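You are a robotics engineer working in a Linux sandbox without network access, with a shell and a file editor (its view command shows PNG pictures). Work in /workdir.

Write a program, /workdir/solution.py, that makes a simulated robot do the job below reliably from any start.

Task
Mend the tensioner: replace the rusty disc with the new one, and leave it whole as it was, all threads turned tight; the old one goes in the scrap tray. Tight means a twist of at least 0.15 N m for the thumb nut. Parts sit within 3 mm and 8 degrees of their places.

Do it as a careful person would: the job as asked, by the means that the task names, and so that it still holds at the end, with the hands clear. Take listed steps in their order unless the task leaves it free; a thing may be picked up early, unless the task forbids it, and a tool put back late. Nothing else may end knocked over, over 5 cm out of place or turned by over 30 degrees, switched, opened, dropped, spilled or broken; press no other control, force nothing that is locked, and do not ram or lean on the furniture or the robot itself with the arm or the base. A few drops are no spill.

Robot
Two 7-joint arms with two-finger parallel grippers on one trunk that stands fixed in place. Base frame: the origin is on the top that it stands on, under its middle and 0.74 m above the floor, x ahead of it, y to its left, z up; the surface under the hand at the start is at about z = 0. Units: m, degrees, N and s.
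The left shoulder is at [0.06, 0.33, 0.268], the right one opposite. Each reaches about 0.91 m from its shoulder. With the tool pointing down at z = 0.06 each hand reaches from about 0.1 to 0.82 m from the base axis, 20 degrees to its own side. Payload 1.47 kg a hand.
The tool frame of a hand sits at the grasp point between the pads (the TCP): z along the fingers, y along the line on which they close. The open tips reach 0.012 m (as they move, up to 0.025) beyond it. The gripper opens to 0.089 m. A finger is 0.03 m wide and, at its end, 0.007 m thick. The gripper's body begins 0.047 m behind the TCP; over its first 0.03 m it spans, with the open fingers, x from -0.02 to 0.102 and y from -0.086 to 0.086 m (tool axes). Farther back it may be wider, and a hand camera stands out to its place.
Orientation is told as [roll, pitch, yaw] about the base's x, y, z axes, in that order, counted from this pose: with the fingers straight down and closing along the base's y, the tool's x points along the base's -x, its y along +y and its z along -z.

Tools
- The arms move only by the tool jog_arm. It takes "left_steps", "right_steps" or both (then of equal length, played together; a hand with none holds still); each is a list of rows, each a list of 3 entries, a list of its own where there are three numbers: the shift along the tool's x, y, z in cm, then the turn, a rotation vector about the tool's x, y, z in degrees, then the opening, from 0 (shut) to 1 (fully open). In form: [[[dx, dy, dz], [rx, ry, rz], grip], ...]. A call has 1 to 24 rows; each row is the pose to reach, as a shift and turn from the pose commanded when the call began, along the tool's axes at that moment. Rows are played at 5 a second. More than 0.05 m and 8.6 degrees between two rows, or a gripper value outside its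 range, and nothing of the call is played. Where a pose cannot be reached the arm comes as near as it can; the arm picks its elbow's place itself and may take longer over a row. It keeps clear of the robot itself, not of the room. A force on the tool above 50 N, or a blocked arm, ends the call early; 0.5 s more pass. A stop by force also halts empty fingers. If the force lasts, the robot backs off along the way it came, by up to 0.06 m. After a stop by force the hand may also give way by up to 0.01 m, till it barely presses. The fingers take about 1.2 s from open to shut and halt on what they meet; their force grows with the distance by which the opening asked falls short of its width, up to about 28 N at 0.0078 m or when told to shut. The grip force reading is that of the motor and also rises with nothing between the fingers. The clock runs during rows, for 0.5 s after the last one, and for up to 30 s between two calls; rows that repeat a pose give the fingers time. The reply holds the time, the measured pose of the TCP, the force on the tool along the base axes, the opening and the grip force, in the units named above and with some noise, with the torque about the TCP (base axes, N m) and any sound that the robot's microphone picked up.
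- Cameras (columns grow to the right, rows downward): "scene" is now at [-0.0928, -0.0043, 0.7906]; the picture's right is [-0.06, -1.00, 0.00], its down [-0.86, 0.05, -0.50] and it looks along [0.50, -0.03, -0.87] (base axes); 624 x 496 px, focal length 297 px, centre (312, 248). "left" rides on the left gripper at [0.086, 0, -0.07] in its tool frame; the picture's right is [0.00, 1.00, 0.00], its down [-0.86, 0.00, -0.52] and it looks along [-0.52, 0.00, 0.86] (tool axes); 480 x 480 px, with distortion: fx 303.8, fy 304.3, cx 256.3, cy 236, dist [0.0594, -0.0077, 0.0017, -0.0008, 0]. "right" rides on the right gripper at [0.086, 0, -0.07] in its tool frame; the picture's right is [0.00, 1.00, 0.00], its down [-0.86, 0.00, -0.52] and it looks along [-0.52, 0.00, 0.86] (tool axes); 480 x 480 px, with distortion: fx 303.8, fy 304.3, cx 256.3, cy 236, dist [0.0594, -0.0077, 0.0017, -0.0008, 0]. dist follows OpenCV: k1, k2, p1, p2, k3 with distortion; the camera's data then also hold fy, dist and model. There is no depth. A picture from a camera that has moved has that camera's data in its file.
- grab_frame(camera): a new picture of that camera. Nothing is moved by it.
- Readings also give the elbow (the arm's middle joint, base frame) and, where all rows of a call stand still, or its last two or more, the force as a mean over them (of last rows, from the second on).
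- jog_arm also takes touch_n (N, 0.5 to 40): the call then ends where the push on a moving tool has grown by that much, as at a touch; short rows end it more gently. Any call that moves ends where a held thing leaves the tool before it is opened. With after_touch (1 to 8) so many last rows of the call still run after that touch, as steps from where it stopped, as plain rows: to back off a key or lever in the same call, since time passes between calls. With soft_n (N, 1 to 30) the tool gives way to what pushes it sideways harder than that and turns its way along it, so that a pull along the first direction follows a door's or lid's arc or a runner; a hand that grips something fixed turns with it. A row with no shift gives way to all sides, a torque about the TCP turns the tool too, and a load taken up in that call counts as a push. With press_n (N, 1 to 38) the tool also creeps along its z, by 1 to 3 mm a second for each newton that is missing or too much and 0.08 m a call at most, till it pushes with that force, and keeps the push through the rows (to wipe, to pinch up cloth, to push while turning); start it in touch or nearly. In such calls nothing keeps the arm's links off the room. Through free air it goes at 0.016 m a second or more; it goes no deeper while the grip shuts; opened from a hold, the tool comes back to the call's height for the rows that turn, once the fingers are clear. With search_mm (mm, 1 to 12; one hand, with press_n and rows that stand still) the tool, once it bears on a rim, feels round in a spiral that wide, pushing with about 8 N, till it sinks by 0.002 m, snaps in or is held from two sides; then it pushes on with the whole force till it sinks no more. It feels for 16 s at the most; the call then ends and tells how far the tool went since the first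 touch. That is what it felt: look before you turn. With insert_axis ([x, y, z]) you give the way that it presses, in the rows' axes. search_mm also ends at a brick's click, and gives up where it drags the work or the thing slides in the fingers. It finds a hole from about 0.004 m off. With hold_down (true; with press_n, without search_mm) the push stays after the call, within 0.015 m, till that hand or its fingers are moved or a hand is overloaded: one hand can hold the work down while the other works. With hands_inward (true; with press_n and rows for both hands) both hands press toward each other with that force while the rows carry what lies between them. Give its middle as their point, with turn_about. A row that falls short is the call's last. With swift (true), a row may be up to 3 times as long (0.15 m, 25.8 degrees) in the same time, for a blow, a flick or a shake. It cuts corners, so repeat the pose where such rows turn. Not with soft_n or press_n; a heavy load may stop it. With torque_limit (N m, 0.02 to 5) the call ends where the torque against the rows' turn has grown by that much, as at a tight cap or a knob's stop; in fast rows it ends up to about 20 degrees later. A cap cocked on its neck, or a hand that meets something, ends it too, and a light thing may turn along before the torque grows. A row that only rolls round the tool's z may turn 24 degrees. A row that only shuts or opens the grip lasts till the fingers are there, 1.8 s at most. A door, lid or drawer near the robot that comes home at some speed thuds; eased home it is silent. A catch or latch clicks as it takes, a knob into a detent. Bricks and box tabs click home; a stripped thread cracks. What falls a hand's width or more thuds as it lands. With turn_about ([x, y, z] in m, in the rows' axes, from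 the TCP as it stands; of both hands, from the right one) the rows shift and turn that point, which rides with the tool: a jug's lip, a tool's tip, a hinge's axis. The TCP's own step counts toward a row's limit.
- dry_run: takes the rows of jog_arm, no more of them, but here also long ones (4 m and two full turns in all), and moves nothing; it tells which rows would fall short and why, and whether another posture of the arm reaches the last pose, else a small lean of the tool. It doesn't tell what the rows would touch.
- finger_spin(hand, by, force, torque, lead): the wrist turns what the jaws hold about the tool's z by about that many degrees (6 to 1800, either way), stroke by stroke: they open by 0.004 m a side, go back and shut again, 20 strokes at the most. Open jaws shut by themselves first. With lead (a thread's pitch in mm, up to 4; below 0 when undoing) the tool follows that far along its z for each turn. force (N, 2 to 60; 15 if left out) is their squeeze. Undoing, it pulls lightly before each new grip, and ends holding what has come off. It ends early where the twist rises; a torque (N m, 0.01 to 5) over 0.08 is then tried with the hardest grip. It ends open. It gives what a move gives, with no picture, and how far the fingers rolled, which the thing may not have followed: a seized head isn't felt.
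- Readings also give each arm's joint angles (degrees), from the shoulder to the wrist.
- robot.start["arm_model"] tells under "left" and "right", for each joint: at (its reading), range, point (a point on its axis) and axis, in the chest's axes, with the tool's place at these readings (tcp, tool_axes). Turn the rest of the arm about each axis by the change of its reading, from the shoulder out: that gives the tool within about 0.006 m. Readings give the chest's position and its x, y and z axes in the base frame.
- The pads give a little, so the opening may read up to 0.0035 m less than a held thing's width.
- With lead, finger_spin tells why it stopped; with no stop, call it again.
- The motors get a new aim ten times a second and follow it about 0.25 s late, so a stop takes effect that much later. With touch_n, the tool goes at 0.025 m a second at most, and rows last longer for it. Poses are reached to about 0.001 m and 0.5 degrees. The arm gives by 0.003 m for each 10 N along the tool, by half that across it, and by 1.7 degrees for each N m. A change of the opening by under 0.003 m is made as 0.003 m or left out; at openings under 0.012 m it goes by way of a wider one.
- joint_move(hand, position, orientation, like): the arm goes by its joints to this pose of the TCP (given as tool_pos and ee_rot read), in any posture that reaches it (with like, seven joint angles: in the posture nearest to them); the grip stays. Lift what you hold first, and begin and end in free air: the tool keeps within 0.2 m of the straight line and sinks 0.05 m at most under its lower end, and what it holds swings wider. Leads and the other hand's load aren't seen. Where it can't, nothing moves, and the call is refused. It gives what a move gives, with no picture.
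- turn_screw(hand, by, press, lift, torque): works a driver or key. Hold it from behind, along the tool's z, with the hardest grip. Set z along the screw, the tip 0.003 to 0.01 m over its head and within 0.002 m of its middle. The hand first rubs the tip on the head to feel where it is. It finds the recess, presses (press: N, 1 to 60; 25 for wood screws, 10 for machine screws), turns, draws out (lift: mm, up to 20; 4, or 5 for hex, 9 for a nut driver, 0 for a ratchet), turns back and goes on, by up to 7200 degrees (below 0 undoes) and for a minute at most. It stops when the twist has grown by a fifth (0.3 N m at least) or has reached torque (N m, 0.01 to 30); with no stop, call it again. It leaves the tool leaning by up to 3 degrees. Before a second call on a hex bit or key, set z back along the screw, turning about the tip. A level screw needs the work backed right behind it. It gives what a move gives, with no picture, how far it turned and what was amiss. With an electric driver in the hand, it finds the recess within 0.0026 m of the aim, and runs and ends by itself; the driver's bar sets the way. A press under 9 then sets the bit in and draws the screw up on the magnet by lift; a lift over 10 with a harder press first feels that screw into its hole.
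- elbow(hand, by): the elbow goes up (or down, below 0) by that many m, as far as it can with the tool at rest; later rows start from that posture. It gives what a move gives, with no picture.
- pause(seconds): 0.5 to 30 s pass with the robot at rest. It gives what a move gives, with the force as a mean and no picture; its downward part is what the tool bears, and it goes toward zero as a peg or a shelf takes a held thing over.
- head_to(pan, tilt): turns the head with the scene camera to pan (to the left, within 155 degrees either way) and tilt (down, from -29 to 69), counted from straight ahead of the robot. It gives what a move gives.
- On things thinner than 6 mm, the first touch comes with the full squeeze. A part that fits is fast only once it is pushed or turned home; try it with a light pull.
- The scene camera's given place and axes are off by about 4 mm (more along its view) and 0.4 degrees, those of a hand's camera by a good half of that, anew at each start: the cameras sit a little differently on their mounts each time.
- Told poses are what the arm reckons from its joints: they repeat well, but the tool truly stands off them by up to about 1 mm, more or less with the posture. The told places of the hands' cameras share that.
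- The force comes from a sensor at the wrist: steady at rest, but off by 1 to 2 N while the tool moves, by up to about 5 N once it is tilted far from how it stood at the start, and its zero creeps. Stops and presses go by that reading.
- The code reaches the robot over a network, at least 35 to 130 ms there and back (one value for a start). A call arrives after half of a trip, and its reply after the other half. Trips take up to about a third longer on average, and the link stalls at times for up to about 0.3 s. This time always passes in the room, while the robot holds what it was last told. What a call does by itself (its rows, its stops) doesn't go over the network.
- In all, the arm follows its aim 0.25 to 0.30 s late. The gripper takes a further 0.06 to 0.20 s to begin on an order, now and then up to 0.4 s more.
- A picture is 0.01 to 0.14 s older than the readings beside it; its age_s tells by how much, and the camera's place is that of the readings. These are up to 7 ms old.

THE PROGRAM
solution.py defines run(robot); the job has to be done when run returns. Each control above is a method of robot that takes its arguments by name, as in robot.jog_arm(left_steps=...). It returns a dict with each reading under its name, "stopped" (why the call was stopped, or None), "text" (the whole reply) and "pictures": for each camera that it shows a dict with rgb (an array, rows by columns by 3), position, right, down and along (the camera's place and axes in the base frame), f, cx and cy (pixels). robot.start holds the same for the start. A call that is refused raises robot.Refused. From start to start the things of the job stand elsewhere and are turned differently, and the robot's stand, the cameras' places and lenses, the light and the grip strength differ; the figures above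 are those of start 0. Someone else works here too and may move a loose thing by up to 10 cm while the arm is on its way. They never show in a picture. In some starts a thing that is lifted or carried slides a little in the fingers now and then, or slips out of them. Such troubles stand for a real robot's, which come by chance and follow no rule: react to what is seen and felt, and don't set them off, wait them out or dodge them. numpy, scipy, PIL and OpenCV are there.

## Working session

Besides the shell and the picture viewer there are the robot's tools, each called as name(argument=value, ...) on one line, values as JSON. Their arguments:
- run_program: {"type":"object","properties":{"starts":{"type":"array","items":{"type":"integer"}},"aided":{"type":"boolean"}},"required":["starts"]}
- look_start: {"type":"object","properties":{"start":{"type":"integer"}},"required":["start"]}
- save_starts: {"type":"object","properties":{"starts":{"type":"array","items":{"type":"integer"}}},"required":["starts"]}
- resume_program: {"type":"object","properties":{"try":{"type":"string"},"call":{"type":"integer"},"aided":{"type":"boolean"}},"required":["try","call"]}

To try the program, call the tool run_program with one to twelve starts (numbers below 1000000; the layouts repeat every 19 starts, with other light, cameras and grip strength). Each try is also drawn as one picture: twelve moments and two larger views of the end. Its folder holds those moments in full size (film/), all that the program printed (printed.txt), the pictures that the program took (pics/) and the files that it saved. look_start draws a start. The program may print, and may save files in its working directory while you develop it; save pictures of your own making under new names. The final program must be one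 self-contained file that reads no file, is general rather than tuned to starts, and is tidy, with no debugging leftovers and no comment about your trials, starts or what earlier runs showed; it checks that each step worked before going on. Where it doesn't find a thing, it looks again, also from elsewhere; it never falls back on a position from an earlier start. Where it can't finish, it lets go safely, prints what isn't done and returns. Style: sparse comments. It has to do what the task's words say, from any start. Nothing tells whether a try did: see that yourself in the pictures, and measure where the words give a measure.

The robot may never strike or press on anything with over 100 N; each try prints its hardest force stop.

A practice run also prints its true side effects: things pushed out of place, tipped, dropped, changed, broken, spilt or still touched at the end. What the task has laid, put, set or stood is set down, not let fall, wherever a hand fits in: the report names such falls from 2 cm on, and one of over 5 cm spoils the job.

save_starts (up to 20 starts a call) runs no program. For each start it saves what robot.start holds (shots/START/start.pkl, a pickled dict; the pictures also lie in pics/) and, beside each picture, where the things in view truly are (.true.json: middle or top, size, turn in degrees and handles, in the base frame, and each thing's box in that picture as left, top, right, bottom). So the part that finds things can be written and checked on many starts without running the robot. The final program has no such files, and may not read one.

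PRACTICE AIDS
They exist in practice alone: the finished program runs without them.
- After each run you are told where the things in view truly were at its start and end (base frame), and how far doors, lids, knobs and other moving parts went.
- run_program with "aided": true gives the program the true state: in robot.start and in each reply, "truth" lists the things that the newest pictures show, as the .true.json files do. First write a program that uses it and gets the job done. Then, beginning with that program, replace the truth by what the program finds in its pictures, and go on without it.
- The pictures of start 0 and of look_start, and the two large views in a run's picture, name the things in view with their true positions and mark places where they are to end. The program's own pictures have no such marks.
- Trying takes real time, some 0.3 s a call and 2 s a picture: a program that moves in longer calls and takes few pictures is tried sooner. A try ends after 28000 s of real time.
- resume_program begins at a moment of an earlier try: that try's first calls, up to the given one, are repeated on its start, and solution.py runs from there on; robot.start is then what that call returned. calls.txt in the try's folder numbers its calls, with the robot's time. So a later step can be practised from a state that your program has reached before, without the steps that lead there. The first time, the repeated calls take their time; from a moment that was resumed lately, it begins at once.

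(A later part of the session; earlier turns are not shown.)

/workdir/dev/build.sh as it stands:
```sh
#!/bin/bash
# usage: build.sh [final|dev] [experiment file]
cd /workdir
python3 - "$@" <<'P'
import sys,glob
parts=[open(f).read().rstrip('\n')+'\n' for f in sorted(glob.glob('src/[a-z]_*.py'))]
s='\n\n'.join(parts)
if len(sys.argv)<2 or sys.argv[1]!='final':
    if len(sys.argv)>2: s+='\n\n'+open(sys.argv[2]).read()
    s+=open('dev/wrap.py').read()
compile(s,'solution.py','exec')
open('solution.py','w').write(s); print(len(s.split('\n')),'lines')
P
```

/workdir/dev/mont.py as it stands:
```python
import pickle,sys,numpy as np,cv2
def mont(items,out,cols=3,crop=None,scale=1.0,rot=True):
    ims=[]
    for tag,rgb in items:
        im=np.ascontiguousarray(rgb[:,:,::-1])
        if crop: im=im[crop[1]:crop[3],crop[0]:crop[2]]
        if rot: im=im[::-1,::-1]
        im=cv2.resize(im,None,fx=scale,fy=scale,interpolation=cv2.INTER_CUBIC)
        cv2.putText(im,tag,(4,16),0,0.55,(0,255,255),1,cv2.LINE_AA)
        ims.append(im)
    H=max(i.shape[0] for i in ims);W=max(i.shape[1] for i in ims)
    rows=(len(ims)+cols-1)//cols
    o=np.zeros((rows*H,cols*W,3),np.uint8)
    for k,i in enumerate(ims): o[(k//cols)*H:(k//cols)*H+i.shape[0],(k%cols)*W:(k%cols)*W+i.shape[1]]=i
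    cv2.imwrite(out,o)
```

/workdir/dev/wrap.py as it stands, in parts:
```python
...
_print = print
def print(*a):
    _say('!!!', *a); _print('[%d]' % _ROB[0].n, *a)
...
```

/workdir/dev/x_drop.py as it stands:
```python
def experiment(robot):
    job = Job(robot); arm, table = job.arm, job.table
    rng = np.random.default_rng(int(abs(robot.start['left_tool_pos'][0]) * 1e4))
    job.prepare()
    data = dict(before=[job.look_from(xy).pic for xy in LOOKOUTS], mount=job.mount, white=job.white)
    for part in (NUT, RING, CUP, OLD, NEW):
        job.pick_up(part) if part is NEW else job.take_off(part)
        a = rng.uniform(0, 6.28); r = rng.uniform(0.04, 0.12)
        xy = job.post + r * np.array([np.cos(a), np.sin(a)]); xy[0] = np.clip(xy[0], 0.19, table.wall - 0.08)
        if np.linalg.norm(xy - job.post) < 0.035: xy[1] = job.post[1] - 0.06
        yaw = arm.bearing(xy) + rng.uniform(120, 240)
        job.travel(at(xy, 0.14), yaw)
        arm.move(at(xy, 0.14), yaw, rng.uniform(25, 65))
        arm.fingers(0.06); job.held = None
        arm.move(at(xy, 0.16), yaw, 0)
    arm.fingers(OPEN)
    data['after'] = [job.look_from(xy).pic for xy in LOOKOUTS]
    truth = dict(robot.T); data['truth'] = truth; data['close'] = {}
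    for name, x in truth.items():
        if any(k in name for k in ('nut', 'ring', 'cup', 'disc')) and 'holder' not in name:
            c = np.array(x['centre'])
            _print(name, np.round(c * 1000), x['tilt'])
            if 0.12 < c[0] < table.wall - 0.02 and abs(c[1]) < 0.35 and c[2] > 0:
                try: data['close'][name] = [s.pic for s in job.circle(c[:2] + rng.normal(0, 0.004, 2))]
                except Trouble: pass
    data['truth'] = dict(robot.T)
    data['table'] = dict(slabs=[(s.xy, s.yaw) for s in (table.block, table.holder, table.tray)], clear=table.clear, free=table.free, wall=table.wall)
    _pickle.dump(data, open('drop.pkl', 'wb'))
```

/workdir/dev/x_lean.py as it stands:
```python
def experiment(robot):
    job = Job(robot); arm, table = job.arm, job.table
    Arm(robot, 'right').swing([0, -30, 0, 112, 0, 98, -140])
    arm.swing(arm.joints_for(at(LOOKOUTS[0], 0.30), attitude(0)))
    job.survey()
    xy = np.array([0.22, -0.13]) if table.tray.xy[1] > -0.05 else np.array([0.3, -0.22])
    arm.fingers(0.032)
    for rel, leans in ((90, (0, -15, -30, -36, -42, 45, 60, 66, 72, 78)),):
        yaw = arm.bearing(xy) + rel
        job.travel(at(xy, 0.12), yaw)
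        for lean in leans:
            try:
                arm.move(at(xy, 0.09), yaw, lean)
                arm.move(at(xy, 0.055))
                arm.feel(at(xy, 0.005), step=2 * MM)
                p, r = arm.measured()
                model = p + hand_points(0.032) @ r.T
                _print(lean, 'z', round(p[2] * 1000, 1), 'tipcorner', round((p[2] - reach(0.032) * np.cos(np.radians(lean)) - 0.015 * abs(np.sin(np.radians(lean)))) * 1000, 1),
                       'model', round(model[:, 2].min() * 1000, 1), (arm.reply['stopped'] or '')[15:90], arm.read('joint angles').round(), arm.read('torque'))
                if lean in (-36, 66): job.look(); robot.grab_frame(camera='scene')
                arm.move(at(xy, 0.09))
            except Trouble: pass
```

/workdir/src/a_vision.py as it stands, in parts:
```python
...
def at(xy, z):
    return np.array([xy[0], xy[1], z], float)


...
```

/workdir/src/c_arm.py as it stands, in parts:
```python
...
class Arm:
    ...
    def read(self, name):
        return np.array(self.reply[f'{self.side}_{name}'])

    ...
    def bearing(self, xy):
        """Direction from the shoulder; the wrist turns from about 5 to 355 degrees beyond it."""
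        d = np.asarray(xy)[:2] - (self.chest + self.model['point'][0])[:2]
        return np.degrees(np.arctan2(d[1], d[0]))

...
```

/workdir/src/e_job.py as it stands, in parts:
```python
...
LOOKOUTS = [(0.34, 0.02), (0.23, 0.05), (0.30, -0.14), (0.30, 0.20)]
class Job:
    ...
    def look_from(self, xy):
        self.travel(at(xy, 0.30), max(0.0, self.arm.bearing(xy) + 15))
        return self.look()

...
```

run_program(starts=[15], aided=true)

```text
start 15: the program ran to its end; ended at 74 s after 43 calls; force stops 0; side effects: none; picture: runs/012_start15/film.png
truly, at the start (base frame, m): tensioner block middle [0.313, 0.125, 0.048], turned -112.0 degrees; new disc middle [0.415, -0.009, 0.019], turned -61.0 degrees; spring cup middle [0.313, 0.125, 0.059], turned -112.0 degrees; number ring middle [0.313, 0.125, 0.082], turned -112.0 degrees; thumb nut middle [0.313, 0.125, 0.093], turned -112.0 degrees; rusty disc middle [0.313, 0.125, 0.053], turned -112.0 degrees; scrap tray top [0.298, -0.033, 0.004], turned -90.0 degrees; short frame clamp middle [0.438, 0.412, 0.007], turned -102.0 degrees; patchwork strip middle [0.453, 0.587, 0.027], turned -90.0 degrees; long frame clamp middle [0.298, 0.412, 0.007], turned -2.0 degrees; spare disc holder middle [0.415, -0.009, 0.013], turned -61.0 degrees; border frame middle [0.313, 0.587, 0.018], turned -90.0 degrees; scrap tray middle [0.298, -0.033, 0.009], turned -90.0 degrees; parts board middle [0.358, 0.257, 0.013], turned 0.0 degrees; tensioner leaflet middle [0.599, 0.143, 0.133], turned -88.0 degrees
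truly, at the end (base frame, m): tensioner block middle [0.313, 0.125, 0.048], turned -112.0 degrees; new disc middle [0.415, -0.009, 0.019], turned -61.0 degrees; number ring middle [0.313, 0.125, 0.082], turned -112.0 degrees; thumb nut middle [0.313, 0.125, 0.093], turned -112.0 degrees; scrap tray top [0.298, -0.032, 0.004], turned -90.0 degrees; scrap tray middle [0.298, -0.032, 0.009], turned -90.0 degrees; spare disc holder middle [0.415, -0.009, 0.013], turned -61.0 degrees; parts board middle [0.358, 0.257, 0.013], turned 0.0 degrees
0 z 24.9 tipcorner 0.4 model 0.3 17 (left hand): the force on the tool changed by as much as was asked; the  [ 55.  24.  15. 125. -11.  33. -83.] [ 0.01 -0.02  0.  ]
-15 z 27.9 tipcorner 0.3 model 0.3 16 (left hand): the force on the tool changed by as much as was asked; the  [ 63.  24.  12. 122. -32.  40. -60.] [0.02 0.03 0.01]
[17] T: Trouble the arm fell short
[19] T: Trouble the arm fell short
[21] T: Trouble the arm fell short
45 z 28.1 tipcorner 0.1 model 0.1 16 (left hand): the force on the tool changed by as much as was asked; the  [  29.   36.   28.  114.   34.   53. -133.] [ 0.04 -0.06  0.02]
60 z 25.1 tipcorner -0.2 model -0.2 18 (left hand): the force on the tool changed by as much as was asked; the  [  23.   46.   30.  108.   38.   63. -139.] [ 0.05 -0.07  0.01]
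66 z 33.3 tipcorner 9.6 model 9.5 14 (left hand): the force on the tool changed by as much as was asked; the  [  20.   50.   32.  105.   38.   68. -140.] [ 0.06 -0.12  0.02]
72 z 41.3 tipcorner 19.5 model 15.6 9 (left hand): the force on the tool changed by as much as was asked; the c [  18.   53.   33.  103.   38.   72. -140.] [ 0.08 -0.16 -0.05]
78 z 51.5 tipcorner 31.7 model 15.5 4 (left hand): the force on the tool changed by as much as was asked; the c [  16.   56.   34.  100.   39.   76. -140.] [ 0.09 -0.17 -0.05]
END 73.7 False tight False scrapped False
```

```bash
cd /workdir && short(){ sed -E 's/  +/ /g; s/ T [-0-9.]+//' | cut -c1-300; }; grep -E "^ *(14|15|16|17|18|19|2[0-2]) " runs/012_start15/trace.txt | short; ls runs/012_start15/pics | grep png | tr '\n' ' '; python3 - <<'P'
import sys; sys.path.insert(0,'/workdir/dev')
from mont import mont
import cv2,glob
f=sorted(glob.glob('/workdir/runs/012_start15/pics/*_scene.png'))[-1]
im=cv2.imread(f); cv2.imwrite('/workdir/v/a.png',cv2.resize(im[150:496,200:624],None,fx=2.2,fy=2.2,interpolation=cv2.INTER_CUBIC))
P
```

```text
 14 31.1 feel<experiment [ 219.7 -130.4 27.9] [0.0, -15.1, 19.1] F [0.1, -0.3, 1.1] g 0.032 q3 12 q7 -60 stopped in row 16: touch; =line
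 15 32.6 experiment [ 220. -129.7 90.3] [0.0, -15.1, 19.2] F [0.0, -0.3, 0.6] g 0.032 q3 15 q7 -65 e[0. 0.3 0.3]
 16 34.0 experiment [ 220.1 -130.2 90.1] [0.1, -29.5, 19.2] F [-0.3, -0.5, 1.7] g 0.032 q3 13 q7 -51 e[ 0.1 -0.2 0.1]
 17 34.8 experiment [ 219.9 -130.1 90.2] [0.1, -29.4, 19.2] F [-0.1, -0.6, 1.9] g 0.032 q3 13 q7 -51 left hand out of reach, approached as far as the arm can: row 1 (row 1: the arm would meet the other arm; short by 0.018 m and 0.0 degrees) e[-0.1 -0.1 35.2]
 18 35.6 experiment [ 219.9 -130.1 90.1] [0.1, -29.4, 19.2] F [-0.2, -0.5, 1.9] g 0.032 q3 13 q7 -51 left hand out of reach, approached as far as the arm can: row 1 (row 1: the arm would meet the other arm; short by 0.0 m and 7.0 degrees) e[-0.1 -0.1 0.1]
 19 36.5 experiment [ 219.9 -130.1 90.1] [0.1, -29.4, 19.2] F [-0.3, -0.7, 1.6] g 0.032 q3 13 q7 -51 left hand out of reach, approached as far as the arm can: row 1 (row 1: the arm would meet the other arm; short by 0.018 m and 0.0 degrees) e[-0.1 -0.1 35.1]
 20 37.3 experiment [ 219.9 -130.1 90.1] [0.1, -29.4, 19.2] F [-0.1, -0.8, 1.9] g 0.032 q3 13 q7 -51 left hand out of reach, approached as far as the arm can: row 1 (row 1: the arm would meet the other arm; short by 0.0 m and 6.0 degrees) e[-0.1 -0.1 0.1]
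 21 38.1 experiment [ 219.9 -130.1 90.1] [0.1, -29.4, 19.2] F [0.0, -0.4, 1.8] g 0.032 q3 13 q7 -51 left hand out of reach, approached as far as the arm can: row 1 (row 1: the arm would meet the other arm; short by 0.017 m and 0.0 degrees) e[-0.1 -0.1 35.1]
 22 41.1 experiment [ 220.2 -129.9 89.7] [-0.1, 45.0, 18.9] F [-0.7, -0.5, -0.3] g 0.032 q3 29 q7 -129 e[ 0.2 0.1 -0.3]
000_left.png 000_right.png 000_scene.png 004_left.png 006_left.png 043_left.png 044_scene.png 
```

View /workdir/v/a.png

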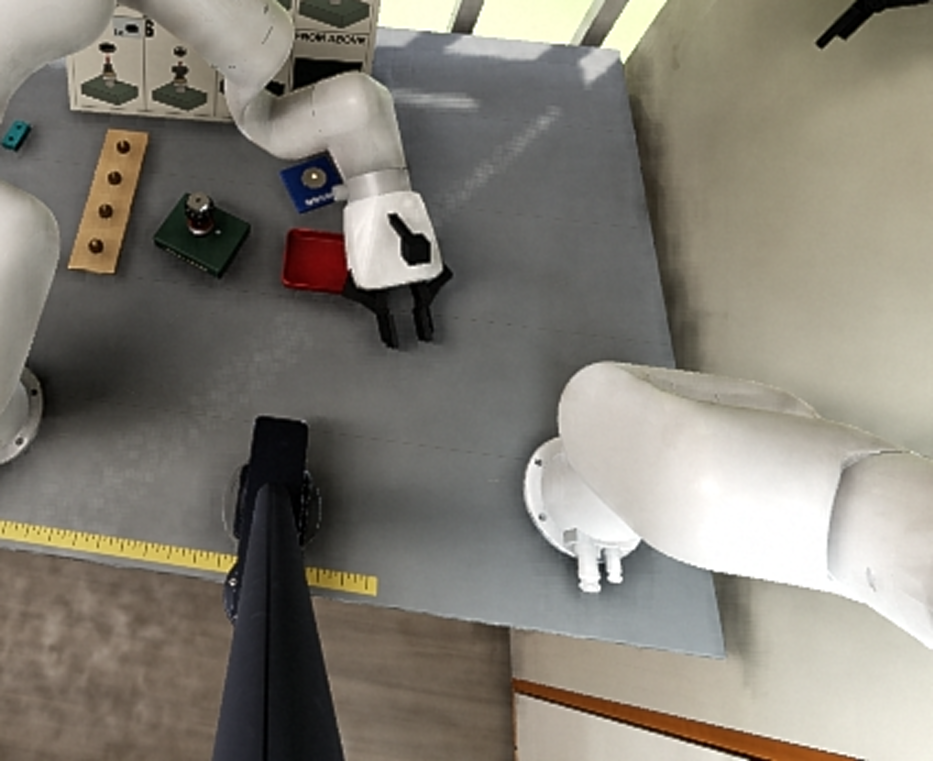

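```bash
cd /workdir && python3 - <<'P'
s=open('dev/x_lean.py').read()
s=s.replace("xy = np.array([0.22, -0.13]) if table.tray.xy[1] > -0.05 else np.array([0.3, -0.22])","xy = np.array([0.36, -0.19])")
s=s.replace("(0, -15, -30, -36, -42, 45, 60, 66, 72, 78)","(-30, -36, -42, -48, 62, 66, 70, 75, 80)").replace("((90,","((75,")
s+='''    for l in (30, 170):
        r = robot._r.dry_run(left_steps=[[[0, 0, -5], [0, 0, 0], 0.5], [[0, 0, -5], [0, l, 0], 0.5], [[20, 0, -10], [0, l, 0], 0.5]])
        _print({k: v for k, v in r.items() if k not in ('truth', 'pictures')})
'''
open('dev/x_lean.py','w').write(s)
P
dev/build.sh dev dev/x_lean.py
```

```text
1107 lines
```

run_program(starts=[15], aided=true)

```text
start 15: the program ran to its end; ended at 78 s after 44 calls; force stops 0; side effects: tension leaflet is still touched; picture: runs/013_start15/film.png
truly, at the start (base frame, m): tensioner block middle [0.313, 0.125, 0.048], turned -112.0 degrees; new disc middle [0.415, -0.009, 0.019], turned -61.0 degrees; spring cup middle [0.313, 0.125, 0.059], turned -112.0 degrees; number ring middle [0.313, 0.125, 0.082], turned -112.0 degrees; thumb nut middle [0.313, 0.125, 0.093], turned -112.0 degrees; rusty disc middle [0.313, 0.125, 0.053], turned -112.0 degrees; scrap tray top [0.298, -0.033, 0.004], turned -90.0 degrees; short frame clamp middle [0.438, 0.412, 0.007], turned -102.0 degrees; patchwork strip middle [0.453, 0.587, 0.027], turned -90.0 degrees; long frame clamp middle [0.298, 0.412, 0.007], turned -2.0 degrees; spare disc holder middle [0.415, -0.009, 0.013], turned -61.0 degrees; border frame middle [0.313, 0.587, 0.018], turned -90.0 degrees; scrap tray middle [0.298, -0.033, 0.009], turned -90.0 degrees; parts board middle [0.358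, 0.257, 0.013], turned 0.0 degrees; tensioner leaflet middle [0.599, 0.143, 0.133], turned -88.0 degrees
truly, at the end (base frame, m): tensioner block middle [0.313, 0.125, 0.048], turned -112.0 degrees; new disc middle [0.415, -0.009, 0.019], turned -61.0 degrees; number ring middle [0.313, 0.125, 0.082], turned -112.0 degrees; thumb nut middle [0.313, 0.125, 0.093], turned -112.0 degrees; scrap tray top [0.298, -0.033, 0.004], turned -90.0 degrees; scrap tray middle [0.298, -0.033, 0.009], turned -90.0 degrees; spare disc holder middle [0.415, -0.009, 0.013], turned -61.0 degrees; tensioner leaflet middle [0.624, 0.145, 0.133], turned -82.0 degrees
-30 z 29.3 tipcorner 0.5 model 0.5 15 (left hand): the force on the tool changed by as much as was asked; the  [ 72.  40.  -5.  99. -39.  45. -67.] [0.07 0.09 0.07]
-36 z 29.0 tipcorner 0.3 model 0.3 16 (left hand): the force on the tool changed by as much as was asked; the  [ 75.  41.  -6.  98. -45.  48. -61.] [0.03 0.1  0.07]
-42 z 28.8 tipcorner 0.5 model -4.4 16 (left hand): the force on the tool changed by as much as was asked; the  [ 78.  42.  -6.  97. -51.  52. -56.] [0.03 0.17 0.11]
-48 z 28.0 tipcorner 0.4 model -16.5 16 (left hand): the force on the tool changed by as much as was asked; the  [ 80.  44.  -7.  96. -56.  56. -51.] [0.02 0.25 0.15]
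62 z 24.9 tipcorner 0.1 model 0.1 18 (left hand): the force on the tool changed by as much as was asked; the  [  29.   78.   30.   48.   21.   93. -125.] [ 0.01 -0.13  0.02]
66 z 23.3 tipcorner -0.4 model -0.5 18 (left hand): the force on the tool changed by as much as was asked; the  [  29.   82.   32.   42.   22.   97. -124.] [ 0.05 -0.09  0.03]
70 z 23.3 tipcorner 0.8 model 0.8 18 (left hand): the force on the tool changed by as much as was asked; the  [  31.   90.   35.   29.   22.  104. -122.] [ 0.1  -0.2  -0.04]
[41] T: Trouble stopped in row 3 (left hand): the arm was blocked; the commanded pose is now the measured one
[42] T: Trouble the arm fell short
{'stopped': None, 'text': 'left hand would fall short: row 1, 2, 3 (row 1: the arm is stretched; short by 0.048 m and 0.0 degrees; no clear posture reaches the last pose from here; it does with the tool turned by [9.0, 3.0, 28.0] degrees about the base axes)', 'left hand would fall short': 'row 1, 2, 3 (row 1: the arm is stretched; short by 0.048 m and 0.0 degrees; no clear posture reaches the last pose from here; it does with the tool turned by [9.0, 3.0, 28.0] degrees about the base axes)'}
{'stopped': None, 'text': 'left hand would fall short: row 1, 2, 3 (row 1: the arm is stretched; short by 0.048 m and 0.0 degrees; another posture of the arm reaches the last pose)', 'left hand would fall short': 'row 1, 2, 3 (row 1: the arm is stretched; short by 0.048 m and 0.0 degrees; another posture of the arm reaches the last pose)'}
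END 78.2 False tight False scrapped False
```

```bash
cd /workdir && python3 - <<'P'
s=open('dev/x_drop.py').read()
s=s.replace("yaw = arm.bearing(xy) + rng.uniform(120, 240)","yaw = arm.bearing(xy) + rng.uniform(75, 120)")
s=s.replace("rng.uniform(25, 65)","-rng.uniform(25, 55)").replace("table.wall - 0.08","table.wall - 0.1").replace("0.19, table","0.21, table")
s=s.replace("at(xy, 0.14)","at(xy, 0.13)")
s=s.replace("c[0] < table.wall - 0.02","c[0] < table.wall")
s=s.replace("    truth = dict(robot.T)","    job.look_from(LOOKOUTS[0]); truth = dict(robot.T)")
s=s.replace("            _print(name, np.round(c * 1000), x['tilt'])\n","")
s=s.replace("    data['truth'] = dict(robot.T)\n","    data['truth'] = dict(robot.T)\n    _print([(n[-6:], x['tilt']) for n, x in robot.T.items() if n in data['close']])\n")
open('dev/x_drop.py','w').write(s)
P
dev/build.sh dev dev/x_drop.py
```

```text
1110 lines
```

run_program(starts=[40,41,42,43,44,45,47,52], aided=true)

```text
start 40: the program ran to its end; ended at 346 s after 212 calls; force stops 0; side effects: tn worn was dropped, not set down; picture: runs/014_start40/film.png
truly, at the start (base frame, m): tensioner block middle [0.396, 0.058, 0.048], turned -61.0 degrees; new disc middle [0.447, -0.103, 0.019], turned -93.0 degrees; spring cup middle [0.396, 0.058, 0.059], turned -61.0 degrees; tension spring middle [0.396, 0.058, 0.068], turned -61.0 degrees; number ring middle [0.396, 0.058, 0.082], turned -61.0 degrees; thumb nut middle [0.396, 0.058, 0.093], turned -61.0 degrees; rusty disc middle [0.396, 0.058, 0.053], turned -61.0 degrees; scrap tray top [0.298, -0.083, 0.004], turned -90.0 degrees; spare disc holder middle [0.447, -0.103, 0.013], turned -93.0 degrees; scrap tray middle [0.298, -0.083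, 0.009], turned -90.0 degrees; tensioner leaflet middle [0.618, 0.008, 0.133], turned -87.0 degrees; short frame clamp middle [0.438, 0.362, 0.007], turned -102.0 degrees; parts board middle [0.358, 0.207, 0.013], turned 0.0 degrees; long frame clamp middle [0.298, 0.362, 0.007], turned -2.0 degrees; patchwork strip middle [0.453, 0.537, 0.027], turned -90.0 degrees; border frame middle [0.313, 0.537, 0.018], turned -90.0 degrees
truly, at the end (base frame, m): tensioner block middle [0.395, 0.058, 0.048], turned -62.0 degrees; new disc middle [0.504, -0.011, 0.003], turned 24.0 degrees; spring cup middle [0.503, 0.017, 0.005], turned 170.0 degrees; tension spring middle [0.437, 0.009, 0.008], turned 142.0 degrees; number ring middle [0.48, 0.128, 0.005], turned -87.0 degrees; thumb nut middle [0.436, 0.187, 0.014], turned -67.0 degrees; rusty disc middle [0.506, -0.058, 0.003], turned 144.0 degrees; scrap tray top [0.298, -0.083, 0.004], turned -90.0 degrees; tensioner leaflet middle [0.618, 0.008, 0.133], turned -87.0 degrees; spare disc holder middle [0.447, -0.103, 0.013], turned -93.0 degrees; scrap tray middle [0.298, -0.083, 0.009], turned -90.0 degrees; parts board middle [0.358, 0.208, 0.013], turned 0.0 degrees; short frame clamp middle [0.438, 0.362, 0.007], turned -102.0 degrees; long frame clamp middle [0.298, 0.362, 0.007], turned -2.0 degrees
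[('w disc', 180), ('ng cup', 0), ('r ring', 0), ('mb nut', 180), ('y disc', 180), ('spring', 90)]
END 345.7 False tight False scrapped False

start 41: the program ran to its end; ended at 336 s after 211 calls; force stops 0; side effects: tn worn was dropped, not set down; picture: runs/014_start41/film.png
truly, at the start (base frame, m): tensioner block middle [0.328, 0.053, 0.048], turned -122.0 degrees; new disc middle [0.368, -0.12, 0.019], turned -80.0 degrees; spring cup middle [0.328, 0.053, 0.059], turned -122.0 degrees; number ring middle [0.328, 0.053, 0.082], turned -122.0 degrees; thumb nut middle [0.328, 0.053, 0.093], turned -122.0 degrees; rusty disc middle [0.328, 0.053, 0.053], turned -122.0 degrees; scrap tray top [0.248, -0.083, 0.004], turned -90.0 degrees; tensioner leaflet middle [0.566, -0.018, 0.133], turned -87.0 degrees; spare disc holder middle [0.368, -0.12, 0.013], turned -80.0 degrees; scrap tray middle [0.248, -0.083, 0.009], turned -90.0 degrees; parts board middle [0.308, 0.207, 0.013], turned 0.0 degrees; short frame clamp middle [0.388, 0.362, 0.007], turned -102.0 degrees; long frame clamp middle [0.248, 0.362, 0.007], turned -2.0 degrees; patchwork strip middle [0.403, 0.537, 0.027], turned -90.0 degrees
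truly, at the end (base frame, m): tensioner block middle [0.328, 0.053, 0.048], turned -122.0 degrees; new disc middle [0.404, 0.053, 0.003], turned -80.0 degrees; spring cup middle [0.361, 0.138, 0.012], turned -6.0 degrees; tension spring middle [0.36, 0.127, 0.009], turned 0.0 degrees; number ring middle [0.424, 0.004, 0.005], turned -127.0 degrees; thumb nut middle [0.383, 0.156, 0.006], turned -65.0 degrees; rusty disc middle [0.35, 0.171, 0.008], turned -59.0 degrees; scrap tray top [0.248, -0.083, 0.004], turned -90.0 degrees; parts board middle [0.308, 0.207, 0.013], turned 0.0 degrees; short frame clamp middle [0.388, 0.362, 0.007], turned -102.0 degrees; tensioner leaflet middle [0.566, -0.018, 0.133], turned -87.0 degrees; long frame clamp middle [0.248, 0.362, 0.007], turned -2.0 degrees; scrap tray middle [0.248, -0.083, 0.009], turned -90.0 degrees; spare disc holder middle [0.368, -0.12, 0.013], turned -80.0 degrees; patchwork strip middle [0.403, 0.537, 0.027], turned -90.0 degrees; border frame middle [0.263, 0.537, 0.018], turned -90.0 degrees
[('w disc', 0), ('ng cup', 90), ('r ring', 0), ('mb nut', 0), ('y disc', 158), ('spring', 97)]
END 335.8 False tight False scrapped False

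start 42: the program ran to its end; ended at 345 s after 206 calls; force stops 0; side effects: none; picture: runs/014_start42/film.png
truly, at the start (base frame, m): tensioner block middle [0.344, 0.1, 0.048], turned -120.0 degrees; new disc middle [0.404, -0.091, 0.019], turned -56.0 degrees; spring cup middle [0.344, 0.1, 0.059], turned -120.0 degrees; tension spring middle [0.344, 0.1, 0.068], turned -120.0 degrees; number ring middle [0.344, 0.1, 0.082], turned -120.0 degrees; thumb nut middle [0.344, 0.1, 0.093], turned -120.0 degrees; rusty disc middle [0.344, 0.1, 0.053], turned -120.0 degrees; scrap tray top [0.298, -0.033, 0.004], turned -90.0 degrees; tensioner leaflet middle [0.622, 0.14, 0.133], turned -90.0 degrees; parts board middle [0.358, 0.257, 0.013], turned 0.0 degrees; spare disc holder middle [0.404, -0.091, 0.013], turned -56.0 degrees; short frame clamp middle [0.438, 0.412, 0.007], turned -102.0 degrees; long frame clamp middle [0.298, 0.412, 0.007], turned -2.0 degrees; scrap tray middle [0.298, -0.033, 0.009], turned -90.0 degrees; patchwork strip middle [0.453, 0.587, 0.027], turned -90.0 degrees; border frame middle [0.313, 0.587, 0.018], turned -90.0 degrees
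truly, at the end (base frame, m): 
[('w disc', 0), ('ng cup', 0), ('r ring', 0), ('mb nut', 0), ('y disc', 0), ('spring', 0)]
END 344.1 False tight False scrapped False

start 43: the program ran to its end; ended at 333 s after 215 calls; force stops 0; side effects: tn worn was dropped, not set down; picture: runs/014_start43/film.png
truly, at the start (base frame, m): tensioner block middle [0.313, 0.057, 0.048], turned -93.0 degrees; new disc middle [0.358, -0.127, 0.019], turned -84.0 degrees; spring cup middle [0.313, 0.057, 0.059], turned -93.0 degrees; number ring middle [0.313, 0.057, 0.082], turned -93.0 degrees; thumb nut middle [0.313, 0.057, 0.093], turned -93.0 degrees; rusty disc middle [0.313, 0.057, 0.053], turned -93.0 degrees; scrap tray top [0.248, -0.083, 0.004], turned -90.0 degrees; spare disc holder middle [0.358, -0.127, 0.013], turned -84.0 degrees; parts board middle [0.308, 0.207, 0.013], turned 0.0 degrees; tensioner leaflet middle [0.55, 0.059, 0.133], turned -91.0 degrees; scrap tray middle [0.248, -0.083, 0.009], turned -90.0 degrees; short frame clamp middle [0.388, 0.362, 0.007], turned -102.0 degrees; long frame clamp middle [0.248, 0.362, 0.007], turned -2.0 degrees
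truly, at the end (base frame, m): 
[('w disc', 0), ('ng cup', 0), ('r ring', 0), ('mb nut', 90), ('y disc', 0), ('spring', 0)]
END 332.9 False tight False scrapped False

start 44: the program ran to its end; ended at 326 s after 211 calls; force stops 0; side effects: tn worn was dropped, not set down; picture: runs/014_start44/film.png
truly, at the start (base frame, m): tensioner block middle [0.303, 0.065, 0.048], turned -112.0 degrees; new disc middle [0.365, -0.103, 0.019], turned -127.0 degrees; spring cup middle [0.303, 0.065, 0.059], turned -112.0 degrees; number ring middle [0.303, 0.065, 0.082], turned -112.0 degrees; thumb nut middle [0.303, 0.065, 0.093], turned -112.0 degrees; rusty disc middle [0.303, 0.065, 0.053], turned -112.0 degrees; scrap tray top [0.248, -0.083, 0.004], turned -90.0 degrees; tensioner leaflet middle [0.569, -0.027, 0.133], turned -92.0 degrees; spare disc holder middle [0.365, -0.103, 0.013], turned -127.0 degrees; scrap tray middle [0.248, -0.083, 0.009], turned -90.0 degrees; parts board middle [0.308, 0.207, 0.013], turned 0.0 degrees; short frame clamp middle [0.388, 0.362, 0.007], turned -102.0 degrees; long frame clamp middle [0.248, 0.362, 0.007], turned -2.0 degrees
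truly, at the end (base frame, m): 
[('w disc', 0), ('ng cup', 0), ('r ring', 0), ('mb nut', 90), ('y disc', 0), ('spring', 0)]
END 326.4 False tight False scrapped False

start 45: the program ran to its end; ended at 340 s after 211 calls; force stops 0; side effects: tn worn was dropped, not set down; picture: runs/014_start45/film.png
truly, at the start (base frame, m): tensioner block middle [0.313, 0.128, 0.048], turned -56.0 degrees; new disc middle [0.387, -0.003, 0.019], turned -112.0 degrees; spring cup middle [0.313, 0.128, 0.059], turned -56.0 degrees; tension spring middle [0.313, 0.128, 0.068], turned -56.0 degrees; number ring middle [0.313, 0.128, 0.082], turned -56.0 degrees; thumb nut middle [0.313, 0.128, 0.093], turned -56.0 degrees; rusty disc middle [0.313, 0.128, 0.053], turned -56.0 degrees; scrap tray top [0.248, -0.033, 0.004], turned -90.0 degrees; tensioner leaflet middle [0.569, 0.118, 0.133], turned -90.0 degrees; short frame clamp middle [0.388, 0.412, 0.007], turned -102.0 degrees; parts board middle [0.308, 0.257, 0.013], turned 0.0 degrees; spare disc holder middle [0.387, -0.003, 0.013], turned -112.0 degrees; long frame clamp middle [0.248, 0.412, 0.007], turned -2.0 degrees; patchwork strip middle [0.403, 0.587, 0.027], turned -90.0 degrees; scrap tray middle [0.248, -0.033, 0.009], turned -90.0 degrees; border frame middle [0.263, 0.587, 0.018], turned -90.0 degrees
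truly, at the end (base frame, m): tensioner block middle [0.313, 0.128, 0.048], turned -56.0 degrees; new disc middle [0.391, 0.101, 0.003], turned 48.0 degrees; spring cup middle [0.255, 0.113, 0.005], turned -42.0 degrees; tension spring middle [0.231, 0.103, 0.01], turned -88.0 degrees; thumb nut middle [0.462, 0.093, 0.011], turned 64.0 degrees; rusty disc middle [0.248, 0.211, 0.003], turned -33.0 degrees; scrap tray top [0.248, -0.033, 0.004], turned -90.0 degrees; scrap tray middle [0.248, -0.033, 0.009], turned -90.0 degrees; parts board middle [0.308, 0.257, 0.013], turned 0.0 degrees; spare disc holder middle [0.387, -0.003, 0.013], turned -112.0 degrees; long frame clamp middle [0.248, 0.412, 0.007], turned -2.0 degrees; tensioner leaflet middle [0.569, 0.118, 0.133], turned -90.0 degrees; short frame clamp middle [0.388, 0.412, 0.007], turned -102.0 degrees
[('w disc', 180), ('ng cup', 0), ('r ring', 90), ('mb nut', 90), ('y disc', 0), ('spring', 180)]
END 339.7 False tight False scrapped False

start 47: the program ran to its end; ended at 323 s after 208 calls; force stops 0; side effects: tn worn was dropped, not set down; picture: runs/014_start47/film.png
truly, at the start (base frame, m): tensioner block middle [0.335, 0.034, 0.048], turned -127.0 degrees; new disc middle [0.419, -0.115, 0.019], turned -113.0 degrees; spring cup middle [0.335, 0.034, 0.059], turned -127.0 degrees; number ring middle [0.335, 0.034, 0.082], turned -127.0 degrees; thumb nut middle [0.335, 0.034, 0.093], turned -127.0 degrees; rusty disc middle [0.335, 0.034, 0.053], turned -127.0 degrees; scrap tray top [0.298, -0.133, 0.004], turned -90.0 degrees; spare disc holder middle [0.419, -0.115, 0.013], turned -113.0 degrees; scrap tray middle [0.298, -0.133, 0.009], turned -90.0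 degrees; parts board middle [0.358, 0.157, 0.013], turned 0.0 degrees; tensioner leaflet middle [0.592, 0.0, 0.133], turned -91.0 degrees; long frame clamp middle [0.298, 0.312, 0.007], turned -2.0 degrees; short frame clamp middle [0.438, 0.312, 0.007], turned -102.0 degrees
truly, at the end (base frame, m): 
[('w disc', 0), ('ng cup', 0), ('r ring', 0), ('mb nut', 0), ('y disc', 0), ('spring', 0)]
END 322.6 False tight False scrapped False

start 52: the program ran to its end; ended at 329 s after 210 calls; force stops 0; side effects: tn worn was dropped, not set down; picture: runs/014_start52/film.png
truly, at the start (base frame, m): tensioner block middle [0.374, 0.084, 0.048], turned -125.0 degrees; new disc middle [0.346, -0.149, 0.019], turned -97.0 degrees; spring cup middle [0.373, 0.084, 0.059], turned -125.0 degrees; number ring middle [0.373, 0.084, 0.082], turned -125.0 degrees; thumb nut middle [0.374, 0.084, 0.093], turned -125.0 degrees; rusty disc middle [0.373, 0.084, 0.053], turned -125.0 degrees; scrap tray top [0.248, -0.083, 0.004], turned -90.0 degrees; tensioner leaflet middle [0.564, 0.076, 0.133], turned -94.0 degrees; spare disc holder middle [0.346, -0.149, 0.013], turned -97.0 degrees; scrap tray middle [0.248, -0.083, 0.009], turned -90.0 degrees; short frame clamp middle [0.388, 0.362, 0.007], turned -102.0 degrees; parts board middle [0.308, 0.207, 0.013], turned 0.0 degrees; long frame clamp middle [0.248, 0.362, 0.007], turned -2.0 degrees; patchwork strip middle [0.403, 0.537, 0.027], turned -90.0 degrees; border frame middle [0.263, 0.537, 0.018], turned -90.0 degrees
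truly, at the end (base frame, m): 
[('w disc', 0), ('ng cup', 0), ('r ring', 165), ('mb nut', 90), ('y disc', 180), ('spring', 90)]
END 329.1 False tight False scrapped False
```

```bash
cd /workdir && grep PIC runs/014_start42/trace.txt | cut -c1-200 | sed -n '8,22p'; python3 - <<'P'
import pickle
for s in (42,43,47):
    L=pickle.load(open(f'/workdir/runs/014_start{s}/log.pkl','rb'))
    print([(e['n'],len(e['truth'] or [])) for e in L][7:24])
P
```

```text
 18 PIC look_from<experiment 
 20 PIC look_from<experiment 
 22 PIC look_from<experiment 
 24 PIC look_from<experiment 
 27 PIC over_post<take_off 
 71 PIC over_post<take_off 
 82 PIC over_post<take_off 
 93 PIC over_post<take_off 
104 PIC pick_up<experiment 
108 PIC pick_up<experiment 
117 PIC look_from<experiment 
119 PIC look_from<experiment 
121 PIC look_from<experiment 
123 PIC look_from<experiment 
125 PIC look_from<experiment 
[(18, 11), (20, 10), (22, 10), (24, 13), (27, 13), (71, 0), (82, 0), (93, 0), (104, 0), (108, 0), (117, 0), (119, 0), (121, 0), (123, 0), (125, 0), (128, 0), (131, 0)]
[(18, 11), (20, 12), (22, 11), (24, 15), (27, 13), (77, 13), (88, 0), (99, 0), (110, 0), (112, 0), (116, 0), (125, 0), (127, 0), (129, 0), (131, 0), (133, 0), (136, 0)]
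[(18, 13), (20, 13), (22, 11), (24, 15), (27, 13), (71, 13), (82, 0), (93, 0), (104, 0), (106, 0), (110, 0), (119, 0), (121, 0), (123, 0), (125, 0), (127, 0), (130, 0)]
```

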